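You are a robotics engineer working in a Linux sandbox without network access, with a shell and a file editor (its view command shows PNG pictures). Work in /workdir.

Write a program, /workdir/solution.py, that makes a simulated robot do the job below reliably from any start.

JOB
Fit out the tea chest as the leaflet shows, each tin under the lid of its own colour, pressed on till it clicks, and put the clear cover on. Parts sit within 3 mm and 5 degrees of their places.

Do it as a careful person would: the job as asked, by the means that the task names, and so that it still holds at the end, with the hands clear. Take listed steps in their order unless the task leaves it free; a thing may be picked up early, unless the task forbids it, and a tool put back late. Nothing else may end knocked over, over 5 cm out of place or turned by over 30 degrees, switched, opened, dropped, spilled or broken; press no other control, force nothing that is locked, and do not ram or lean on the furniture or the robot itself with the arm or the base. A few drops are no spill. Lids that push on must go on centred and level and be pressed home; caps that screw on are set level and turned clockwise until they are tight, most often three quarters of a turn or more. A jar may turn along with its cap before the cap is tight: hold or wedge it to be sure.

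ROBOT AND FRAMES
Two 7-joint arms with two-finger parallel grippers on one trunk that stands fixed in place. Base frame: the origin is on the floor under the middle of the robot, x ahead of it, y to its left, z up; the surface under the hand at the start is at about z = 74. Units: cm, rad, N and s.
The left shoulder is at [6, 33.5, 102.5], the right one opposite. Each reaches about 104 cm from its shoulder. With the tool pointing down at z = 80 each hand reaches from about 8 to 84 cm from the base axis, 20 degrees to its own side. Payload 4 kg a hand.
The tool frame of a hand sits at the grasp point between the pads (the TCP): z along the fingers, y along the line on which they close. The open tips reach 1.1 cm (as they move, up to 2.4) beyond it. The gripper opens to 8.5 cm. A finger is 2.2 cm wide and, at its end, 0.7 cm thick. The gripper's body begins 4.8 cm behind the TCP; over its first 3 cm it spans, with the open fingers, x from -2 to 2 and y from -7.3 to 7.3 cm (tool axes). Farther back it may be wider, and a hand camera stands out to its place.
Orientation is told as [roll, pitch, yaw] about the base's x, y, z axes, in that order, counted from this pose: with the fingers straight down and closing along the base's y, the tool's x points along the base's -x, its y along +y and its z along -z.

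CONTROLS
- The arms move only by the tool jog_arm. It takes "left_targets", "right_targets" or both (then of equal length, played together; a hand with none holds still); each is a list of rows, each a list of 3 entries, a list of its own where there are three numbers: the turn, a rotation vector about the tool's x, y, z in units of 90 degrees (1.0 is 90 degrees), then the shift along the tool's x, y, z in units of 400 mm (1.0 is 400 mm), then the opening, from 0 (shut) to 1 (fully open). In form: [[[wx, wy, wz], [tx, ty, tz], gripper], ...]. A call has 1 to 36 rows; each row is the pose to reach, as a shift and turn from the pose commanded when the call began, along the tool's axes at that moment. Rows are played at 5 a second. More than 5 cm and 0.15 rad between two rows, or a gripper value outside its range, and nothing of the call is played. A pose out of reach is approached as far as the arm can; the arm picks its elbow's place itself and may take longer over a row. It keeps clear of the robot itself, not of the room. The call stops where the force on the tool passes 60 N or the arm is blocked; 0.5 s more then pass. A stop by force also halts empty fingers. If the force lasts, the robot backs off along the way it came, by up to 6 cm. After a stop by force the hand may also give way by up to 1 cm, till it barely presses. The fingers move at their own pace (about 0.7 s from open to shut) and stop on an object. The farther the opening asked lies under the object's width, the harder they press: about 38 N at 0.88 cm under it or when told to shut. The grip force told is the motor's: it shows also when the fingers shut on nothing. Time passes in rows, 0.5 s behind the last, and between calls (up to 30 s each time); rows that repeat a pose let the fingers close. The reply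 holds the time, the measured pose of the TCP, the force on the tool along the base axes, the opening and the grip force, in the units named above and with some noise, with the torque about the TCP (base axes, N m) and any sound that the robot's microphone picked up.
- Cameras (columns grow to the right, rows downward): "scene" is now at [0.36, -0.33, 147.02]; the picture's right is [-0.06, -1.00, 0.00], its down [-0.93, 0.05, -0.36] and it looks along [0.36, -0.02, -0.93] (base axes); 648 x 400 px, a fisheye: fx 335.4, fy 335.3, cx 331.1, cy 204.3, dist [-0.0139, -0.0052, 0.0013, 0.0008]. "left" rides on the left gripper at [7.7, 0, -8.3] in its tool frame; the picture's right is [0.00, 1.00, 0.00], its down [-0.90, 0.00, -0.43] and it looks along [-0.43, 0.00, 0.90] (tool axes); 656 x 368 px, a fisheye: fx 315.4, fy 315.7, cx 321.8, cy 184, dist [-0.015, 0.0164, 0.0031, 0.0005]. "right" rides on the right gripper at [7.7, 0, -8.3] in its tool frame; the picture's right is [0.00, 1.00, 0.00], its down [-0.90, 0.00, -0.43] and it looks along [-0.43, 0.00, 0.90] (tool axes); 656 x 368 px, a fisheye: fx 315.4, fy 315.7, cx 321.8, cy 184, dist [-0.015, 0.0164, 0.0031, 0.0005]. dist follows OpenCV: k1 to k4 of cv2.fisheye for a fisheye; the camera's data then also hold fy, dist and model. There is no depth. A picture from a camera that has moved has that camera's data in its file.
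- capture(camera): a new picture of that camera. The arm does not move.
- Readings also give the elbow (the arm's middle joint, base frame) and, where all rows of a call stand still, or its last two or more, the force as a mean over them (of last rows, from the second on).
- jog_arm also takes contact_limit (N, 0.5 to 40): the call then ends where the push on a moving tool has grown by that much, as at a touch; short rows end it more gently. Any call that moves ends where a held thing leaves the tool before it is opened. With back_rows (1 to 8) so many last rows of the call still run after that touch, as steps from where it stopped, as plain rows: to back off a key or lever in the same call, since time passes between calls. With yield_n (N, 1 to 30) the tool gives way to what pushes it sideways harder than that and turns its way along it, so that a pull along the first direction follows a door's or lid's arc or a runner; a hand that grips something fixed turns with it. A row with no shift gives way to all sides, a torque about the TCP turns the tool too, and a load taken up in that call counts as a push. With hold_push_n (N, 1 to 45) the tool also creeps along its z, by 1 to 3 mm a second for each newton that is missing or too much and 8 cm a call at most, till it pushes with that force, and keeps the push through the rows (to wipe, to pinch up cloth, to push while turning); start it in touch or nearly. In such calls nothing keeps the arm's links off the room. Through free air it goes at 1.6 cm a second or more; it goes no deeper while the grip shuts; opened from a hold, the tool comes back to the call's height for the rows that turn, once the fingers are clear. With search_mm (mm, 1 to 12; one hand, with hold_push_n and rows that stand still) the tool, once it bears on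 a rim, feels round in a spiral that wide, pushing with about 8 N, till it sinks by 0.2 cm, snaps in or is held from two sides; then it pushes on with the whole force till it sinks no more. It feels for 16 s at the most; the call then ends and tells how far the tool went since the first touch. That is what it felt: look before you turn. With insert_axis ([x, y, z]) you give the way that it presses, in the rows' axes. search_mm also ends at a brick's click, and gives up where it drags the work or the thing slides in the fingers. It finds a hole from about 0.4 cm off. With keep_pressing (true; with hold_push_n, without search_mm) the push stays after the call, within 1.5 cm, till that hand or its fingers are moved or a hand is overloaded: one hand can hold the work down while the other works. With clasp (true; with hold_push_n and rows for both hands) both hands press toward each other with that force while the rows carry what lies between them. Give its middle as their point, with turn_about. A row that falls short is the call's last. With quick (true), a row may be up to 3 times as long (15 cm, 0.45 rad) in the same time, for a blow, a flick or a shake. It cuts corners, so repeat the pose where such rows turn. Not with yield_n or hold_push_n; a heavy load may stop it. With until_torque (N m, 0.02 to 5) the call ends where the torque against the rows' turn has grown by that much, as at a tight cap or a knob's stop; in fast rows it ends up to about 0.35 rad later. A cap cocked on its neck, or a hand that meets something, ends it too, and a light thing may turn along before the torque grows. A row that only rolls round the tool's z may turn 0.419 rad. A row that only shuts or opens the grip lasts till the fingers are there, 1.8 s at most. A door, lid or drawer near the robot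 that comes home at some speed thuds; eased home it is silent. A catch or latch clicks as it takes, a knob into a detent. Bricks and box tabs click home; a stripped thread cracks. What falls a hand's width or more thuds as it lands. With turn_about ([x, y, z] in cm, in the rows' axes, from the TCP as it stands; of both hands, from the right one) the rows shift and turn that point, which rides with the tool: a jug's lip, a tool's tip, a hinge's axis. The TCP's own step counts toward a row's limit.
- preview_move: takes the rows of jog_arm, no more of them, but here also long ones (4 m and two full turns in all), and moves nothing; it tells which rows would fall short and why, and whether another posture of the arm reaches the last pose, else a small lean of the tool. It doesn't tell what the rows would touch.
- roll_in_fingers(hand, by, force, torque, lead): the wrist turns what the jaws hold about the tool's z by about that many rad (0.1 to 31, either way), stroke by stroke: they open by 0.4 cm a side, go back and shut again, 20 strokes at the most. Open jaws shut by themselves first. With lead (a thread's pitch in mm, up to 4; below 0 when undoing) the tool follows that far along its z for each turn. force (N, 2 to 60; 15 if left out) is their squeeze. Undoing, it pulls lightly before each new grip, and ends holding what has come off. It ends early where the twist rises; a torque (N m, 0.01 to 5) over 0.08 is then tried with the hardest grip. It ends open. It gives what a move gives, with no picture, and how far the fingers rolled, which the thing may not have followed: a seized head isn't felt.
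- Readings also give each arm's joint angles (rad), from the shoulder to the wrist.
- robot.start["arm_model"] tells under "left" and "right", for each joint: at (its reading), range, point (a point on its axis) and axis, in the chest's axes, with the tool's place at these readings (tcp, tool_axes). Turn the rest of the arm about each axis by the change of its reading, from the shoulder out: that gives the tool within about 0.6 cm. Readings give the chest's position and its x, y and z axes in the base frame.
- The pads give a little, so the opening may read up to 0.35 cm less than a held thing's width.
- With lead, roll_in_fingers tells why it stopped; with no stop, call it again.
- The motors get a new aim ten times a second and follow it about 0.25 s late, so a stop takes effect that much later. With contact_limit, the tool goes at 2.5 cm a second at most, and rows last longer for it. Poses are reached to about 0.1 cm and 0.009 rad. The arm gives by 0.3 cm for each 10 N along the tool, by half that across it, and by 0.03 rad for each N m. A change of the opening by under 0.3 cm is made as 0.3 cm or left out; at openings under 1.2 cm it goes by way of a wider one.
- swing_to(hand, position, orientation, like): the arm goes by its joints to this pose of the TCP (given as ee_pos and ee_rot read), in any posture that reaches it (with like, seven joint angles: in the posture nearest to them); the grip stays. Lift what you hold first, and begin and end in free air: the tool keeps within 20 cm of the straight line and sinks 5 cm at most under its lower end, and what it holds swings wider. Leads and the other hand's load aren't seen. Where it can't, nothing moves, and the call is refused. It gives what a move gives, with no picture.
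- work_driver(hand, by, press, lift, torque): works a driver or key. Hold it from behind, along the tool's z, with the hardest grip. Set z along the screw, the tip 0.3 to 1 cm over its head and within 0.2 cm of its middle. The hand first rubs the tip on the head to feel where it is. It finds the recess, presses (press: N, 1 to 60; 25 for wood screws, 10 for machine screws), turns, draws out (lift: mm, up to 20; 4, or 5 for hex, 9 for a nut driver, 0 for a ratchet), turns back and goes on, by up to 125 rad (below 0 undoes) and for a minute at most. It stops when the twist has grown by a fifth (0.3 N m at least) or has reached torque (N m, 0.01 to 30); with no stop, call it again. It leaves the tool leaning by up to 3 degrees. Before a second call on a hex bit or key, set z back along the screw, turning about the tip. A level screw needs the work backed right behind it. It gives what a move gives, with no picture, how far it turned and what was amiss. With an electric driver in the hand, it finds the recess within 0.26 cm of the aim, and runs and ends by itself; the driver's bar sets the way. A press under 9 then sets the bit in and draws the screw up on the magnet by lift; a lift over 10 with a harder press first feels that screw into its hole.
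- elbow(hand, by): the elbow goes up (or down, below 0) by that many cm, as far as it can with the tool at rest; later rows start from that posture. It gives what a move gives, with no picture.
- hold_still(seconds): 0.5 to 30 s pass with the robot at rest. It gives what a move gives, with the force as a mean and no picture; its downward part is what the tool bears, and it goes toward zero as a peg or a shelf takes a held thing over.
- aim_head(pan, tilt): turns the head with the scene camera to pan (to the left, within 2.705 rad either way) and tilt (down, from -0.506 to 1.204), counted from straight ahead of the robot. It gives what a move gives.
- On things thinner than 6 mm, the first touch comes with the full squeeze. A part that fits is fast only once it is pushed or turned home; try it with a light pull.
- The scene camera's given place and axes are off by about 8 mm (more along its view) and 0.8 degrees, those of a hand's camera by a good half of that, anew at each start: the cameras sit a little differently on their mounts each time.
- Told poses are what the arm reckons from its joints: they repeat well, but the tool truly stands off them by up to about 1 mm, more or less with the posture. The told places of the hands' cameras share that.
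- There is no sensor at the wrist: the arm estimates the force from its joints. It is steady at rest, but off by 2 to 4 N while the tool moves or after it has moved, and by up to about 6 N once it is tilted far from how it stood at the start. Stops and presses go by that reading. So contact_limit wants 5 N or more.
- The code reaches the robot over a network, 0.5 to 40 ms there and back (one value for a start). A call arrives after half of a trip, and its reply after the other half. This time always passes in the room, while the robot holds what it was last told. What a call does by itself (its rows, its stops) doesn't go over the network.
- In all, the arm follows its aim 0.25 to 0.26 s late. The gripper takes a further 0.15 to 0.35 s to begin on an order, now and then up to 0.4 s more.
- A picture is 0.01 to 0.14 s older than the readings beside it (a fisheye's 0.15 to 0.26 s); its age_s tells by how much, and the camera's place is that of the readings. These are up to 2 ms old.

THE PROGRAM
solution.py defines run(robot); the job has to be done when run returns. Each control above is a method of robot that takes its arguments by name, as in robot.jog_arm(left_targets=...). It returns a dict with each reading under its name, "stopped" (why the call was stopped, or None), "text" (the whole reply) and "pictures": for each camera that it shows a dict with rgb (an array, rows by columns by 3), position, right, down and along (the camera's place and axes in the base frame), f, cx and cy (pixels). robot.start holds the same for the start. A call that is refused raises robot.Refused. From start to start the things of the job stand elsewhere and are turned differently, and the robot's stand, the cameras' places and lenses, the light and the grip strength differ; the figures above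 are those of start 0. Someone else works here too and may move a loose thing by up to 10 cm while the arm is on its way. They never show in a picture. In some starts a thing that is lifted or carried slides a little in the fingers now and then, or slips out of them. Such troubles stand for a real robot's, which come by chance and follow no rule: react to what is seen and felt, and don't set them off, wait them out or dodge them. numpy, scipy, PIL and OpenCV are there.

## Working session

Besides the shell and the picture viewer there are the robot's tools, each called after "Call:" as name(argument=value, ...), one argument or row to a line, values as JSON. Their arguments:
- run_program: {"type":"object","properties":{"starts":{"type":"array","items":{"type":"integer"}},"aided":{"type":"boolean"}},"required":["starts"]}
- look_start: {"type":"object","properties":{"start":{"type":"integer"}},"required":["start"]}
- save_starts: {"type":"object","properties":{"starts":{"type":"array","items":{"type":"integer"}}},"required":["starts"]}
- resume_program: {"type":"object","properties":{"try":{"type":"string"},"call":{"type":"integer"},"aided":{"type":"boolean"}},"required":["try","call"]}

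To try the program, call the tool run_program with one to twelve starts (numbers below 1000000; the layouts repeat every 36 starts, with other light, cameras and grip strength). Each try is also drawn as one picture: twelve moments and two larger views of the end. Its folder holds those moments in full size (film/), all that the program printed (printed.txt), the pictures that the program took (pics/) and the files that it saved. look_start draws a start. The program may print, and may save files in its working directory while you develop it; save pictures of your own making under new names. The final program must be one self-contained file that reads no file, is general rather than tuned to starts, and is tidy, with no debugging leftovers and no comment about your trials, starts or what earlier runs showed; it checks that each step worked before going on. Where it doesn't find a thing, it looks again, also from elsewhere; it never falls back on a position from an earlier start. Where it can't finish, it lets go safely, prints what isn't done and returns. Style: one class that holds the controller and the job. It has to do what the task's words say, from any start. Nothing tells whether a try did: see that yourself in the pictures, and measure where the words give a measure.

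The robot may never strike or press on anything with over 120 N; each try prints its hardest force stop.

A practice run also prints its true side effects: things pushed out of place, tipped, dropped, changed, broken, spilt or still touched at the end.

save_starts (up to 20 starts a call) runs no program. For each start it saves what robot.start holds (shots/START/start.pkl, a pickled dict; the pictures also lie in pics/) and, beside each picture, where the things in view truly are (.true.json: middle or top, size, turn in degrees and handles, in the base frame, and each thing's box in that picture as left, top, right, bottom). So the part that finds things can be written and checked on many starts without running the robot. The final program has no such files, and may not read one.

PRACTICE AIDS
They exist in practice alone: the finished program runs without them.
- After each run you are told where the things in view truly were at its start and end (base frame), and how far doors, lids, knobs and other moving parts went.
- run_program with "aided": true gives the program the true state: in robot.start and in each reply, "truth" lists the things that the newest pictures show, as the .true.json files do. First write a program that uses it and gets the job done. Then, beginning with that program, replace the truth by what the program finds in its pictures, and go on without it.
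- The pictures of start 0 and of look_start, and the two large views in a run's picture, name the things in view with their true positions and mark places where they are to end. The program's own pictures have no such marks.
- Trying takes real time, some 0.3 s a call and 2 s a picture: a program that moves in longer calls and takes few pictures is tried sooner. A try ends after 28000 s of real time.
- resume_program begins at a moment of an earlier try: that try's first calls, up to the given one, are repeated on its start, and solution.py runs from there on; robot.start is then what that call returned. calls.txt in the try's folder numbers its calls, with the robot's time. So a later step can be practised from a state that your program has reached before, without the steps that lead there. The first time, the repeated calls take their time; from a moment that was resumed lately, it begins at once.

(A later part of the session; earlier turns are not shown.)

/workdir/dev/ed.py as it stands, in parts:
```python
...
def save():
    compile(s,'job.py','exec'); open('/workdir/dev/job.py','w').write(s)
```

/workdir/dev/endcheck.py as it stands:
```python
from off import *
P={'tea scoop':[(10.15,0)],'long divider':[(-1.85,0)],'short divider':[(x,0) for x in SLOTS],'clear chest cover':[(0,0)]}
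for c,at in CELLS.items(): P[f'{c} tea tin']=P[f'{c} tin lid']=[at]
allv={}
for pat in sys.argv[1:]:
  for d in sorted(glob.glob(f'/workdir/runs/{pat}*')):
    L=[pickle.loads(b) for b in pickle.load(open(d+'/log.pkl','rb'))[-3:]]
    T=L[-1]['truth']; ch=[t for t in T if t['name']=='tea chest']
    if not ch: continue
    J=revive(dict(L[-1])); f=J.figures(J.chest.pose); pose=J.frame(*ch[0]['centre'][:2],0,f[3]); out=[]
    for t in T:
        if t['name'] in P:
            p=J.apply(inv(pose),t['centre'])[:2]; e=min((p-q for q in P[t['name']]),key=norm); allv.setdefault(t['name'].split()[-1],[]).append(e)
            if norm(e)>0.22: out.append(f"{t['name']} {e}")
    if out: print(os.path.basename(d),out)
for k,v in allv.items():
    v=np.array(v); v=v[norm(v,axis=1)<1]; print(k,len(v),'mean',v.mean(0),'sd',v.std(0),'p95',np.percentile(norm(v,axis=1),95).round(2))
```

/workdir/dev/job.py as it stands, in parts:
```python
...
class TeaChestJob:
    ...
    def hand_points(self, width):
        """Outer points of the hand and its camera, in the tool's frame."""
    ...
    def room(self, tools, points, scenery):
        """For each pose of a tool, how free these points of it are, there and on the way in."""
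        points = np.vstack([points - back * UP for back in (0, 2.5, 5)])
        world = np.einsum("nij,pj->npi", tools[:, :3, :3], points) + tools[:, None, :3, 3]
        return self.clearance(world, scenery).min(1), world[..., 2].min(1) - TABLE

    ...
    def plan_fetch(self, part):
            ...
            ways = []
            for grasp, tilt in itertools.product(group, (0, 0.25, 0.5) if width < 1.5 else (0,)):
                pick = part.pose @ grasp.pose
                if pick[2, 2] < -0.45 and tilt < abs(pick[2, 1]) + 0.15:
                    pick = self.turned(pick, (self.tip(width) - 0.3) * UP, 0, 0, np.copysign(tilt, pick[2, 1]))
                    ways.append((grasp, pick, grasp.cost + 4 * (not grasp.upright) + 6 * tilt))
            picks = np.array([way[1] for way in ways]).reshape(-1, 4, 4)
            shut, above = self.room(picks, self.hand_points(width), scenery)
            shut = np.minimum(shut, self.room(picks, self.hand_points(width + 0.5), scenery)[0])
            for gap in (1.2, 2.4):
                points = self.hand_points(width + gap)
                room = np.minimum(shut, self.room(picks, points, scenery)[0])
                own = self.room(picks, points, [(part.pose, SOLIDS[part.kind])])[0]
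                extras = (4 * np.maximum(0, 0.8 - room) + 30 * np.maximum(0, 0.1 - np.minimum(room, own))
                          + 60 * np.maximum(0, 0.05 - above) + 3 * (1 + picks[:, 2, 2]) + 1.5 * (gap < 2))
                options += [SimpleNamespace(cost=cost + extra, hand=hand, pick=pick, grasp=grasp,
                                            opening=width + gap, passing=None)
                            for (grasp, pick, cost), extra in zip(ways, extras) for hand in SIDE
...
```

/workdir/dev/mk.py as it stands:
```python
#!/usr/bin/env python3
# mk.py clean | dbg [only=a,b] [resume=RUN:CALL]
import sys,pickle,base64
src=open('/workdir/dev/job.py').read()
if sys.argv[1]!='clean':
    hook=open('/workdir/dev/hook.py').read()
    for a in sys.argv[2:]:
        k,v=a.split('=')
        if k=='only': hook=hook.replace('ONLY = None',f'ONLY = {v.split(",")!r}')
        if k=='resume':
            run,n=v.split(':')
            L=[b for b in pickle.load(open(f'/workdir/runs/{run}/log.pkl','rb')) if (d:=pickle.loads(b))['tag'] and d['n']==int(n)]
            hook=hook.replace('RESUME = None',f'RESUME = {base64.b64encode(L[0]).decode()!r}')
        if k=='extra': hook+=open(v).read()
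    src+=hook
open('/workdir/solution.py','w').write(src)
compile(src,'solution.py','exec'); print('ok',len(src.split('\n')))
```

```bash
cd /workdir; grep -E "FOUND|FETCH|SHOVE|MISSED|LOST|grab>set|===|plan " runs/055_start1024/log.txt | cut -c1-170 | head -30; cat dev/x5.py
```

```text
=== short divider (call 43)
   FOUND short divider call 51 tilt 91 (68.64 37.35 77.23 | -72.6 -0.1 91.4) err[-0.09  0.04  0.08] -0.6deg truetilt 90
   FETCH left cost 16.2 w3.4 o5.8 g0.0 z[ 0.02  0.01 -1.  ] pass 0.9
  [54] t159 grab>set_opening 2  L [67.04 36.85 78.31] [-0.024, 0.004, 1.876] F[2.6, 0.6, 1.5] w3.84 g34.8
  [55] t160 grab>set_opening 2  L [66.99 36.82 78.27] [-0.024, 0.004, 1.876] F[1.4, 0.4, 0.3] w5.89 g0.1
   MISSED short divider call 56
   FOUND short divider call 64 tilt 93 (68.36 37.28 77.26 | -72.5 0.0 93.4) err[-0.06 -0.03  0.06] -0.5deg truetilt 90
   FETCH left cost 18.2 w3.4 o5.8 g2.3 z[ 0.06  0.02 -1.  ] pass 0.9
  [68] t218 grab>set_opening 2  L [66.65 36.81 79.5 ] [-0.066, 0.005, 1.88] F[3.0, 0.2, 1.0] w3.84 g34.6
  [69] t219 grab>set_opening 2  L [66.63 36.74 79.34] [-0.061, 0.003, 1.88] F[0.6, 0.2, -0.3] w5.84 g0.1
   MISSED short divider call 70
   FOUND short divider call 78 tilt 86 (68.21 37.26 76.98 | 107.5 -0.1 -85.7) err[-0.01  0.05  0.01] -0.5deg truetilt 90
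   SHOVE left cost 0.1 from [64.1  44.93 79.53] z[ 0.  0. -1.] by [ 2.59 -9.66]
   FOUND short divider call 90 tilt 88 (68.95 34.58 76.92 | -73.4 -8.2 88.2) err[ 0.02  0.   -0.03] -0.4deg truetilt 90
   FETCH left cost 8.0 w3.4 o5.8 g0.5 z[-0.06  0.11 -0.99] pass 0.6
  [94] t330 grab>set_opening 2  L [68.92 28.97 78.71] [0.03, -0.124, 1.855] F[-0.9, 0.8, -1.1] w3.39 g29.5
  [99] t346 grab>set_opening 2  R [56.88 -2.45 87.08] [-0.826, 0.077, -2.969] F[-2.8, -0.6, 2.8] w0.48 g32.8
   FOUND short divider call 116 tilt 0 (30.84 -0.41 74.00 | -74.6 -0.0 -0.0) err[-0.06 -0.01  0.  ] 0.4deg
    plan short divider left cost 0.6 pick (30.84 -0.41 78.34 | 105.4 -0.0 0.0)
    plan short divider left cost -0.3 pick (30.87 -0.40 78.34 | 105.2 -0.0 0.0)
  [122] t413 grab>set_opening 2  L [30.87 -0.44 78.31] [0.002, -0.002, 1.831] F[-0.4, 1.3, 0.4] w0.48 g32.6
=== short divider (call 133)
    plan short divider left cost 5.2 pick (68.56 37.34 80.14 | -72.5 -0.0 0.0)
    plan short divider left cost 4.1 pick (68.64 37.31 80.14 | -72.6 -0.0 0.0)
  [138] t443 grab>set_opening 2  L [68.61 37.29 80.08] [0.003, 0.0, -1.265] F[0.3, 2.2, 0.5] w0.48 g32.6

class Debug(Debug):
    """let parts go on the way to the chest, to practise the recovery"""
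    CHANCE = 0.35
    def jog(self, hand, poses, **options):
        part = self.held[hand]
        names = [fr.name for fr in traceback.extract_stack()]
        if part and "line_up" in names and "travel" in names and not hasattr(part, "let_go"):
            part.let_go = True
            rng = np.random.default_rng(int(time.time() * 1000))
            if rng.random() < self.CHANCE:
                poses = list(poses)
                k = int(rng.integers(0, max(1, len(poses) - 5)) * rng.choice([0.4, 1]))
                back, rows = inv(self.tool(hand)), []
                for i, p in enumerate(poses[:k + 4]):
                    step = back @ p
                    rows.append([(Rotation.from_matrix(step[:3, :3]).as_rotvec() / (PI / 2)).tolist(), (step[:3, 3] / 40).tolist(),
                                 float((self.opening[hand] if i < k else part.grasp.width + 0.8) / 8.5)])
                try:
                    self.state = self.robot.jog_arm(**{hand + "_targets": rows})
                    self.opening[hand] = part.grasp.width + 0.8
                    return False
                except self.robot.Refused:
                    pass
        return super().jog(hand, poses, **options)

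    def install(self, part):
        try:
            super().install(part)
        except RuntimeError as e:
            print("Stopped", e)
            if part.kind in HALF_LENGTH: raise
            part.pose = None
            if part.kind in ("tin", "lid", "scoop"): raise
```

```bash
cd /workdir; python3 - <<'E'
import sys
sys.path.insert(0,'/workdir/dev'); import ed; from ed import *
rep('''            shut = np.minimum(shut, self.room(picks, self.hand_points(width + 0.5), scenery)[0])
''','')
save()
E
diff dev/job_v15.py dev/job.py; cp dev/job.py dev/job_v16.py; sed -i 's/CHANCE = 0.35/CHANCE = 0.25/' dev/x5.py; python3 dev/mk.py dbg extra=/workdir/dev/x5.py; cat dev/sum.sh
```

```text
1166,1167c1166,1167
<     def plan(self, part):
<         """The best hand and grasp for taking the part from where it is to where it belongs."""
---
>     def plan(self, part, favoured=None):
>         """The best hand and grasp for taking the part to where it belongs; the favoured hand wins a close choice."""
1189c1189
<                              + self.misses(part, pick)
---
>                              + self.misses(part, pick) - (hand == favoured)
1233c1233
<             plan = self.plan(part)
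---
>             plan = self.plan(part, hand)
1807c1807
<         for _ in range(20):
---
>         for _ in range(30):
ok 2072
#!/bin/bash
# short digest of a run's log: odd events only
for d in "$@"; do echo "#### $d"; python3 - "$d" <<'P'
import sys,re
L=open(f'/workdir/runs/{sys.argv[1]}/log.txt').read().split('\n')
cur='stock'; n={}; offs={}
for l in L:
    if l.startswith('==='): cur=l[4:]; n[cur]=dict(look=0,find=0,pd=0,adj=0); offs[cur]=[]
    elif cur in n:
        if '] look' in l: n[cur]['look']+=1
        if 'find>' in l or '(look_at)' in l and False: n[cur]['find']+=1
        if 'put_down>move' in l: n[cur]['pd']+=1
        if l.startswith('    offset'): m=re.search(r' (None|[\d.,+e-]+) \(',l); offs[cur].append(m.group(1).replace('0.','.'))
    if l.startswith(('LOST','Stopped','Trace','   FOUND','   FETCH','   SHOVE','   MISSED','The l','The r')): print('  ',l.strip()[:130])
    if '!!' in l and 'held thing left' not in l and 'contact_limit' not in l and 'hold_push' not in l and 'heard' not in l.split('!!')[1][:8]: print('     ',l.split(' L ')[0].split(' R ')[0].strip(),l.split('!!')[1][:110])
    m=re.search(r'grip .* (True|False) change \((\S+) (\S+) (\S+) \| (\S+) (\S+) (\S+)\)',l)
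    if m and (m.group(1)=='False' or max(abs(float(m.group(i))) for i in (2,3,4))>0.25 or abs(float(m.group(6)))>2): print('  ',cur,'::',l.strip())
print('  '+'; '.join(f"{k.split(' (')[0].replace(' divider','')}@{k.split('call ')[1][:-1]} L{v['look']}{' PD%d'%v['pd'] if v['pd'] else ''} {'/'.join(o.split(',')[0] for o in offs[k])}" for k,v in n.items() if v['look']>4 or k.startswith('insp')))
P
done
```

Call:
run_program(
  starts=[2001,2006,2011,2016,2021,2026,2031,2036],
  aided=true,
)

```text
start 2001: the program ran to its end; ended at 1095 s after 523 calls; force stops 0; side effects: none; picture: runs/056_start2001/film.png
truly, at the start (base frame, cm): tea chest middle [43.0, 12.9, 76.1], turned 77.0 degrees; short divider middle [65.6, 46.2, 77.5], turned -90.0 degrees; short divider middle [68.6, 46.2, 77.5], turned -90.0 degrees; short divider middle [71.6, 46.2, 77.5], turned -90.0 degrees; long divider middle [74.6, 46.2, 77.5], turned -90.0 degrees; red tea tin middle [53.1, 47.8, 76.6], turned -175.0 degrees; green tea tin middle [64.2, 62.1, 76.6], turned -35.0 degrees; yellow tea tin middle [38.4, 33.1, 76.6], turned 68.0 degrees; blue tea tin middle [34.9, 49.6, 76.6], turned -143.0 degrees; white tea tin middle [50.8, 37.6, 76.6], turned -114.0 degrees; purple tea tin middle [68.9, 33.1, 76.6], turned 157.0 degrees; tea scoop middle [67.8, 16.3, 75.1], turned 34.0 degrees; clear chest cover middle [84.8, -24.8, 77.0], turned -111.0 degrees; red tin lid middle [59.6, 0.7, 74.6], turned -51.0 degrees; green tin lid middle [50.1, -20.4, 74.6], turned 175.0 degrees; yellow tin lid middle [68.8, -1.1, 74.6], turned -3.0 degrees
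truly, at the end (base frame, cm): tea chest middle [43.1, 12.9, 76.1], turned 77.0 degrees; short divider middle [41.8, 7.4, 76.4], turned 167.0 degrees; short divider middle [43.3, 13.8, 76.4], turned 167.0 degrees; short divider middle [44.8, 20.1, 76.4], turned 167.0 degrees; long divider middle [42.6, 11.1, 76.4], turned 77.0 degrees; red tea tin middle [37.8, 5.0, 77.3], turned 124.0 degrees; green tea tin middle [39.5, 11.3, 77.3], turned -95.0 degrees; yellow tea tin middle [40.9, 17.6, 77.3], turned 133.0 degrees; blue tea tin middle [44.3, 3.6, 77.3], turned 1.0 degrees; white tea tin middle [45.6, 9.9, 77.3], turned -142.0 degrees; purple tea tin middle [47.3, 16.2, 77.3], turned 137.0 degrees; tea scoop middle [45.5, 22.7, 75.8], turned 76.0 degrees; clear chest cover middle [43.1, 12.9, 79.8], turned -104.0 degrees; red tin lid middle [37.8, 5.0, 79.6], turned -49.0 degrees; green tin lid middle [39.5, 11.3, 79.6], turned -148.0 degrees; yellow tin lid middle [40.9, 17.6, 79.6], turned 20.0 degrees
The tea chest is fitted out.
calls 523 cpu 208 robot time 1094.9

start 2006: the program ran to its end; ended at 1056 s after 509 calls; force stops 0; side effects: none; picture: runs/056_start2006/film.png
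truly, at the start (base frame, cm): tea chest middle [37.2, -4.7, 76.1], turned 75.0 degrees; short divider middle [62.1, 24.6, 77.5], turned -108.0 degrees; short divider middle [65.0, 23.7, 77.5], turned -108.0 degrees; short divider middle [67.8, 22.8, 77.5], turned -108.0 degrees; long divider middle [70.7, 21.8, 77.5], turned -108.0 degrees; red tea tin middle [70.2, -0.3, 76.6], turned -26.0 degrees; green tea tin middle [67.2, 36.7, 76.6], turned -1.0 degrees; yellow tea tin middle [60.5, -3.8, 76.6], turned -154.0 degrees; blue tea tin middle [59.3, 38.9, 76.6], turned 145.0 degrees; white tea tin middle [61.0, 6.7, 76.6], turned -36.0 degrees; purple tea tin middle [47.5, 33.3, 76.6], turned 54.0 degrees; tea scoop middle [64.2, -19.3, 75.1], turned 23.0 degrees; clear chest cover middle [81.1, -37.2, 77.0], turned -179.0 degrees; red tin lid middle [46.5, -56.3, 74.6], turned -97.0 degrees; green tin lid middle [71.6, -52.9, 74.6], turned -51.0 degrees; yellow tin lid middle [38.6, -29.7, 74.6], turned 143.0 degrees
truly, at the end (base frame, cm): tea chest middle [37.2, -4.7, 76.1], turned 75.0 degrees; short divider middle [35.7, -10.0, 76.4], turned 165.0 degrees; short divider middle [37.4, -3.7, 76.4], turned 165.0 degrees; short divider middle [39.1, 2.5, 76.4], turned 165.0 degrees; long divider middle [36.7, -6.4, 76.4], turned 75.0 degrees; red tea tin middle [31.7, -12.2, 77.3], turned -17.0 degrees; green tea tin middle [33.4, -6.0, 77.3], turned -55.0 degrees; yellow tea tin middle [35.2, 0.2, 77.3], turned -173.0 degrees; blue tea tin middle [38.0, -14.1, 77.3], turned 91.0 degrees; white tea tin middle [39.7, -7.8, 77.3], turned 3.0 degrees; purple tea tin middle [41.4, -1.4, 77.3], turned 10.0 degrees; tea scoop middle [40.0, 5.2, 75.8], turned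 76.0 degrees; clear chest cover middle [37.2, -4.7, 79.8], turned -105.0 degrees; red tin lid middle [31.7, -12.2, 79.6], turned -26.0 degrees; green tin lid middle [33.4, -6.0, 79.6], turned 21.0 degrees; yellow tin lid middle [35.2, 0.2, 79.6], turned 178.0 degrees
The tea chest is fitted out.
calls 509 cpu 212 robot time 1056.3

start 2011: the program ran to its end; ended at 1452 s after 617 calls; force stops 0; side effects: none; picture: runs/056_start2011/film.png
truly, at the start (base frame, cm): tea chest middle [53.2, -5.8, 76.1], turned -92.0 degrees; short divider middle [68.4, 22.9, 77.5], turned -72.0 degrees; short divider middle [71.2, 23.8, 77.5], turned -72.0 degrees; short divider middle [74.1, 24.8, 77.5], turned -72.0 degrees; long divider middle [76.9, 25.7, 77.5], turned -72.0 degrees; red tea tin middle [68.3, 4.5, 76.6], turned -101.0 degrees; green tea tin middle [38.7, -1.4, 76.6], turned 85.0 degrees; yellow tea tin middle [41.1, 28.0, 76.6], turned -64.0 degrees; blue tea tin middle [52.5, 35.5, 76.6], turned 91.0 degrees; white tea tin middle [47.4, 15.7, 76.6], turned -101.0 degrees; purple tea tin middle [57.6, 20.8, 76.6], turned 86.0 degrees; tea scoop middle [65.8, -7.2, 75.1], turned 1.0 degrees; clear chest cover middle [81.3, -45.4, 77.0], turned 14.0 degrees; red tin lid middle [57.4, -56.4, 74.6], turned 33.0 degrees; green tin lid middle [61.0, -47.6, 74.6], turned -15.0 degrees; yellow tin lid middle [68.1, -20.9, 74.6], turned -81.0 degrees
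truly, at the end (base frame, cm): tea chest middle [53.2, -5.8, 76.1], turned -92.0 degrees; short divider middle [53.5, -0.3, 76.4], turned 178.0 degrees; short divider middle [53.2, -6.8, 76.4], turned 178.0 degrees; short divider middle [52.9, -13.3, 76.4], turned 178.0 degrees; long divider middle [53.3, -4.0, 76.4], turned -92.0 degrees; red tea tin middle [56.9, 3.0, 77.3], turned -102.0 degrees; green tea tin middle [56.5, -3.6, 77.3], turned 78.0 degrees; yellow tea tin middle [56.2, -10.1, 77.3], turned -72.0 degrees; blue tea tin middle [50.4, 3.1, 77.3], turned 66.0 degrees; white tea tin middle [50.1, -3.3, 77.3], turned -79.0 degrees; purple tea tin middle [49.9, -9.8, 77.3], turned 59.0 degrees; tea scoop middle [52.7, -15.9, 75.8], turned -92.0 degrees; clear chest cover middle [53.2, -5.9, 79.8], turned 88.0 degrees; red tin lid middle [56.9, 3.0, 79.6], turned 98.0 degrees; green tin lid middle [56.5, -3.6, 79.6], turned 86.0 degrees; yellow tin lid middle [56.2, -10.1, 79.6], turned -87.0 degrees
The tea chest is fitted out.
calls 617 cpu 334 robot time 1451.5

start 2016: the program ran to its end; ended at 982 s after 487 calls; force stops 0; side effects: none; picture: runs/056_start2016/film.png
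truly, at the start (base frame, cm): tea chest middle [50.7, 1.6, 76.1], turned -79.0 degrees; short divider middle [61.6, 26.9, 77.5], turned -91.0 degrees; short divider middle [64.6, 26.9, 77.5], turned -91.0 degrees; short divider middle [67.6, 26.8, 77.5], turned -91.0 degrees; long divider middle [70.6, 26.7, 77.5], turned -91.0 degrees; red tea tin middle [56.3, 53.4, 76.6], turned -92.0 degrees; green tea tin middle [30.5, 16.1, 76.6], turned 10.0 degrees; yellow tea tin middle [28.3, 41.0, 76.6], turned 19.0 degrees; blue tea tin middle [50.2, 34.6, 76.6], turned -108.0 degrees; white tea tin middle [54.9, 22.3, 76.6], turned 67.0 degrees; purple tea tin middle [56.4, 44.7, 76.6], turned 112.0 degrees; tea scoop middle [69.8, 6.8, 75.1], turned -161.0 degrees; clear chest cover middle [79.7, -35.7, 77.0], turned 78.0 degrees; red tin lid middle [45.9, -39.9, 74.6], turned -133.0 degrees; green tin lid middle [62.5, -49.6, 74.6], turned 58.0 degrees; yellow tin lid middle [41.2, -23.0, 74.6], turned 61.0 degrees
truly, at the end (base frame, cm): tea chest middle [50.7, 1.6, 76.1], turned -79.0 degrees; short divider middle [49.6, 7.1, 76.4], turned -169.0 degrees; short divider middle [50.9, 0.7, 76.4], turned -169.0 degrees; short divider middle [52.1, -5.6, 76.4], turned -169.0 degrees; long divider middle [50.4, 3.5, 76.4], turned -79.0 degrees; red tea tin middle [52.2, 11.0, 77.3], turned -146.0 degrees; green tea tin middle [53.5, 4.7, 77.3], turned 11.0 degrees; yellow tea tin middle [54.6, -1.9, 77.3], turned -46.0 degrees; white tea tin middle [47.1, 3.4, 77.3], turned 141.0 degrees; purple tea tin middle [48.3, -3.1, 77.3], turned 61.0 degrees; tea scoop middle [52.6, -8.5, 75.8], turned -79.0 degrees; clear chest cover middle [50.6, 1.7, 79.8], turned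 101.0 degrees; red tin lid middle [52.2, 11.0, 79.6], turned -81.0 degrees; green tin lid middle [53.5, 4.7, 79.6], turned 114.0 degrees; yellow tin lid middle [54.6, -1.9, 79.6], turned 82.0 degrees; blue tin lid middle [45.9, 9.6, 79.6], turned 26.0 degrees
The tea chest is fitted out.
calls 487 cpu 180 robot time 981.5

start 2021: the program ran to its end; ended at 961 s after 495 calls; force stops 0; side effects: none; picture: runs/056_start2021/film.png
truly, at the start (base frame, cm): tea chest middle [57.5, 2.0, 76.1], turned -90.0 degrees; short divider middle [66.0, 32.0, 77.5], turned -90.0 degrees; short divider middle [69.0, 32.0, 77.5], turned -90.0 degrees; short divider middle [72.0, 32.0, 77.5], turned -90.0 degrees; long divider middle [75.0, 32.0, 77.5], turned -90.0 degrees; red tea tin middle [62.7, 51.5, 76.6], turned 27.0 degrees; green tea tin middle [42.2, 14.6, 76.6], turned -139.0 degrees; yellow tea tin middle [40.7, 42.4, 76.6], turned -76.0 degrees; blue tea tin middle [84.8, 38.9, 76.6], turned 132.0 degrees; white tea tin middle [53.2, 31.9, 76.6], turned 19.0 degrees; purple tea tin middle [61.1, 20.3, 76.6], turned -81.0 degrees; tea scoop middle [70.8, 2.3, 75.1], turned -26.0 degrees; clear chest cover middle [80.1, -40.3, 77.0], turned -2.0 degrees; red tin lid middle [45.0, -46.5, 74.6], turned -10.0 degrees; green tin lid middle [58.0, -29.5, 74.6], turned 41.0 degrees; yellow tin lid middle [44.1, 1.9, 74.6], turned -87.0 degrees
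truly, at the end (base frame, cm): tea chest middle [57.5, 2.0, 76.1], turned -90.0 degrees; short divider middle [57.6, 7.6, 76.4], turned 0.0 degrees; short divider middle [57.5, 1.1, 76.4], turned 180.0 degrees; short divider middle [57.5, -5.4, 76.4], turned 180.0 degrees; long divider middle [57.5, 3.9, 76.4], turned -90.0 degrees; red tea tin middle [60.8, 10.9, 77.3], turned -28.0 degrees; green tea tin middle [60.9, 4.3, 77.3], turned -173.0 degrees; yellow tea tin middle [60.7, -2.2, 77.3], turned -127.0 degrees; blue tea tin middle [54.3, 10.9, 77.3], turned 117.0 degrees; white tea tin middle [54.2, 4.5, 77.3], turned -12.0 degrees; purple tea tin middle [54.3, -2.1, 77.3], turned -98.0 degrees; tea scoop middle [57.5, -8.2, 75.8], turned -90.0 degrees; clear chest cover middle [57.6, 2.0, 79.8], turned 90.0 degrees; red tin lid middle [60.8, 10.9, 79.6], turned 47.0 degrees; green tin lid middle [60.9, 4.3, 79.6], turned 73.0 degrees; yellow tin lid middle [60.7, -2.2, 79.6], turned -102.0 degrees
The tea chest is fitted out.
calls 495 cpu 160 robot time 961.4

start 2026: the program ran to its end; ended at 980 s after 485 calls; force stops 0; side effects: none; picture: runs/056_start2026/film.png
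truly, at the start (base frame, cm): tea chest middle [40.8, -3.4, 76.1], turned 178.0 degrees; short divider middle [70.8, 26.5, 77.5], turned -96.0 degrees; short divider middle [73.8, 26.2, 77.5], turned -96.0 degrees; short divider middle [76.7, 25.9, 77.5], turned -96.0 degrees; long divider middle [79.7, 25.5, 77.5], turned -96.0 degrees; red tea tin middle [51.7, 27.9, 76.6], turned 19.0 degrees; green tea tin middle [59.9, 18.8, 76.6], turned 70.0 degrees; yellow tea tin middle [50.9, 12.0, 76.6], turned 147.0 degrees; blue tea tin middle [41.9, 34.9, 76.6], turned -80.0 degrees; white tea tin middle [63.3, 36.5, 76.6], turned 145.0 degrees; purple tea tin middle [72.3, 11.4, 76.6], turned 97.0 degrees; tea scoop middle [67.0, 0.0, 75.1], turned 117.0 degrees; clear chest cover middle [83.3, -32.7, 77.0], turned 7.0 degrees; red tin lid middle [56.1, -33.8, 74.6], turned -60.0 degrees; green tin lid middle [62.2, -20.4, 74.6], turned 84.0 degrees; yellow tin lid middle [38.5, -22.2, 74.6], turned 106.0 degrees
truly, at the end (base frame, cm): tea chest middle [40.8, -3.4, 76.1], turned 178.0 degrees; short divider middle [46.4, -3.6, 76.4], turned -92.0 degrees; short divider middle [39.9, -3.4, 76.4], turned -92.0 degrees; short divider middle [33.4, -3.1, 76.4], turned 88.0 degrees; long divider middle [42.7, -3.6, 76.4], turned 178.0 degrees; red tea tin middle [49.6, -7.1, 77.3], turned -13.0 degrees; green tea tin middle [43.0, -6.8, 77.3], turned 32.0 degrees; yellow tea tin middle [36.4, -6.6, 77.3], turned 141.0 degrees; blue tea tin middle [49.8, -0.5, 77.3], turned -123.0 degrees; white tea tin middle [43.3, -0.3, 77.3], turned 98.0 degrees; purple tea tin middle [36.8, 0.1, 77.3], turned 71.0 degrees; tea scoop middle [30.7, -3.0, 75.8], turned 178.0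 degrees; clear chest cover middle [40.8, -3.4, 79.8], turned -3.0 degrees; red tin lid middle [49.6, -7.1, 79.6], turned -24.0 degrees; green tin lid middle [43.0, -6.8, 79.6], turned 101.0 degrees; yellow tin lid middle [36.4, -6.6, 79.6], turned 123.0 degrees
The tea chest is fitted out.
calls 485 cpu 197 robot time 980.3

start 2031: the program ran to its end; ended at 946 s after 487 calls; force stops 0; side effects: none; picture: runs/056_start2031/film.png
truly, at the start (base frame, cm): tea chest middle [57.2, 0.5, 76.1], turned -90.0 degrees; short divider middle [66.7, 31.8, 77.5], turned -87.0 degrees; short divider middle [69.7, 32.0, 77.5], turned -87.0 degrees; short divider middle [72.7, 32.2, 77.5], turned -87.0 degrees; long divider middle [75.7, 32.4, 77.5], turned -87.0 degrees; red tea tin middle [51.7, 44.8, 76.6], turned -28.0 degrees; green tea tin middle [47.9, 31.6, 76.6], turned 13.0 degrees; yellow tea tin middle [75.0, 49.2, 76.6], turned -130.0 degrees; blue tea tin middle [35.2, 23.6, 76.6], turned 4.0 degrees; white tea tin middle [48.6, 20.3, 76.6], turned -111.0 degrees; purple tea tin middle [58.4, 32.8, 76.6], turned 42.0 degrees; tea scoop middle [61.4, 20.5, 75.1], turned -70.0 degrees; clear chest cover middle [78.6, -37.5, 77.0], turned 122.0 degrees; red tin lid middle [50.7, -44.1, 74.6], turned 44.0 degrees; green tin lid middle [54.7, -34.6, 74.6], turned 100.0 degrees; yellow tin lid middle [72.5, -13.2, 74.6], turned -106.0 degrees
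truly, at the end (base frame, cm): tea chest middle [57.2, 0.5, 76.1], turned -90.0 degrees; short divider middle [57.3, 6.1, 76.4], turned 180.0 degrees; short divider middle [57.2, -0.5, 76.4], turned 180.0 degrees; short divider middle [57.1, -7.0, 76.4], turned 0.0 degrees; long divider middle [57.2, 2.3, 76.4], turned -90.0 degrees; red tea tin middle [60.5, 9.4, 77.3], turned -63.0 degrees; green tea tin middle [60.6, 2.9, 77.3], turned -19.0 degrees; yellow tea tin middle [60.6, -3.7, 77.3], turned -174.0 degrees; blue tea tin middle [53.9, 9.3, 77.3], turned -14.0 degrees; white tea tin middle [54.0, 2.9, 77.3], turned -122.0 degrees; purple tea tin middle [54.0, -3.6, 77.3], turned 7.0 degrees; tea scoop middle [57.1, -9.7, 75.8], turned -89.0 degrees; clear chest cover middle [57.2, 0.4, 79.8], turned 90.0 degrees; red tin lid middle [60.5, 9.4, 79.6], turned 96.0 degrees; green tin lid middle [60.6, 2.9, 79.6], turned 136.0 degrees; yellow tin lid middle [60.6, -3.7, 79.6], turned -92.0 degrees
The tea chest is fitted out.
calls 487 cpu 148 robot time 946.1

start 2036: the program ran to its end; ended at 1176 s after 544 calls; force stops 0; side effects: none; picture: runs/056_start2036/film.png
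truly, at the start (base frame, cm): tea chest middle [50.5, 8.9, 76.1], turned -3.0 degrees; short divider middle [64.4, 37.0, 77.5], turned -100.0 degrees; short divider middle [67.4, 36.5, 77.5], turned -100.0 degrees; short divider middle [70.3, 36.0, 77.5], turned -100.0 degrees; long divider middle [73.3, 35.5, 77.5], turned -100.0 degrees; red tea tin middle [71.7, 13.0, 76.6], turned -153.0 degrees; green tea tin middle [76.8, 51.8, 76.6], turned -142.0 degrees; yellow tea tin middle [46.9, 27.3, 76.6], turned 2.0 degrees; blue tea tin middle [66.3, 23.6, 76.6], turned 97.0 degrees; white tea tin middle [56.3, 25.5, 76.6], turned 71.0 degrees; purple tea tin middle [32.8, 31.2, 76.6], turned 114.0 degrees; tea scoop middle [61.9, -9.6, 75.1], turned -26.0 degrees; clear chest cover middle [76.6, -35.1, 77.0], turned -42.0 degrees; red tin lid middle [43.5, -15.2, 74.6], turned 67.0 degrees; green tin lid middle [52.8, -33.8, 74.6], turned 96.0 degrees; yellow tin lid middle [48.6, -5.7, 74.6], turned -142.0 degrees
truly, at the end (base frame, cm): tea chest middle [50.5, 8.9, 76.1], turned -3.0 degrees; short divider middle [44.9, 9.2, 76.4], turned -93.0 degrees; short divider middle [51.4, 8.8, 76.4], turned -93.0 degrees; short divider middle [57.9, 8.5, 76.4], turned -93.0 degrees; long divider middle [48.7, 9.0, 76.4], turned -3.0 degrees; red tea tin middle [41.8, 12.6, 77.3], turned -156.0 degrees; green tea tin middle [48.3, 12.2, 77.3], turned -178.0 degrees; yellow tea tin middle [54.8, 12.0, 77.3], turned -18.0 degrees; blue tea tin middle [41.5, 6.1, 77.3], turned 120.0 degrees; white tea tin middle [48.1, 5.7, 77.3], turned 41.0 degrees; purple tea tin middle [54.6, 5.5, 77.3], turned 96.0 degrees; tea scoop middle [60.7, 8.4, 75.8], turned -2.0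 degrees; clear chest cover middle [50.5, 9.0, 79.8], turned -3.0 degrees; red tin lid middle [41.8, 12.6, 79.6], turned 91.0 degrees; green tin lid middle [48.3, 12.2, 79.6], turned 141.0 degrees; yellow tin lid middle [54.8, 12.0, 79.6], turned -120.0 degrees
The tea chest is fitted out.
calls 544 cpu 271 robot time 1175.8
```

```bash
cd /workdir; for d in runs/056_*; do echo "$d lost $(grep -c ^LOST $d/log.txt) missed $(grep -c MISSED $d/log.txt) shoves $(grep -c SHOVE $d/log.txt) found $(grep -c FOUND $d/log.txt) trace $(grep -c Traceback $d/log.txt)"; done; python3 dev/endcheck.py 056 | cut -c1-200; python3 dev/mk.py clean; grep -nE "truth|pickle|open\(|import os|imwrite" solution.py; awk 'length>120' solution.py | wc -l; cmp solution.py dev/job_v16.py && echo same
```

```text
runs/056_start2001 lost 5 missed 1 shoves 0 found 6 trace 0
runs/056_start2006 lost 5 missed 0 shoves 0 found 5 trace 0
runs/056_start2011 lost 8 missed 0 shoves 0 found 11 trace 0
runs/056_start2016 lost 4 missed 0 shoves 0 found 5 trace 0
runs/056_start2021 lost 4 missed 1 shoves 0 found 5 trace 0
runs/056_start2026 lost 4 missed 0 shoves 0 found 5 trace 0
runs/056_start2031 lost 2 missed 0 shoves 0 found 3 trace 0
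runs/056_start2036 lost 6 missed 0 shoves 0 found 8 trace 0
divider 32 mean [0.02 0.02] sd [0.05 0.05] p95 0.13
tin 48 mean [0.   0.03] sd [0.07 0.07] p95 0.17
scoop 8 mean [ 0.04 -0.05] sd [0.07 0.06] p95 0.18
cover 8 mean [0.01 0.02] sd [0.06 0.06] p95 0.13
lid 24 mean [-0.01  0.04] sd [0.08 0.08] p95 0.18
ok 1845
0
same
```

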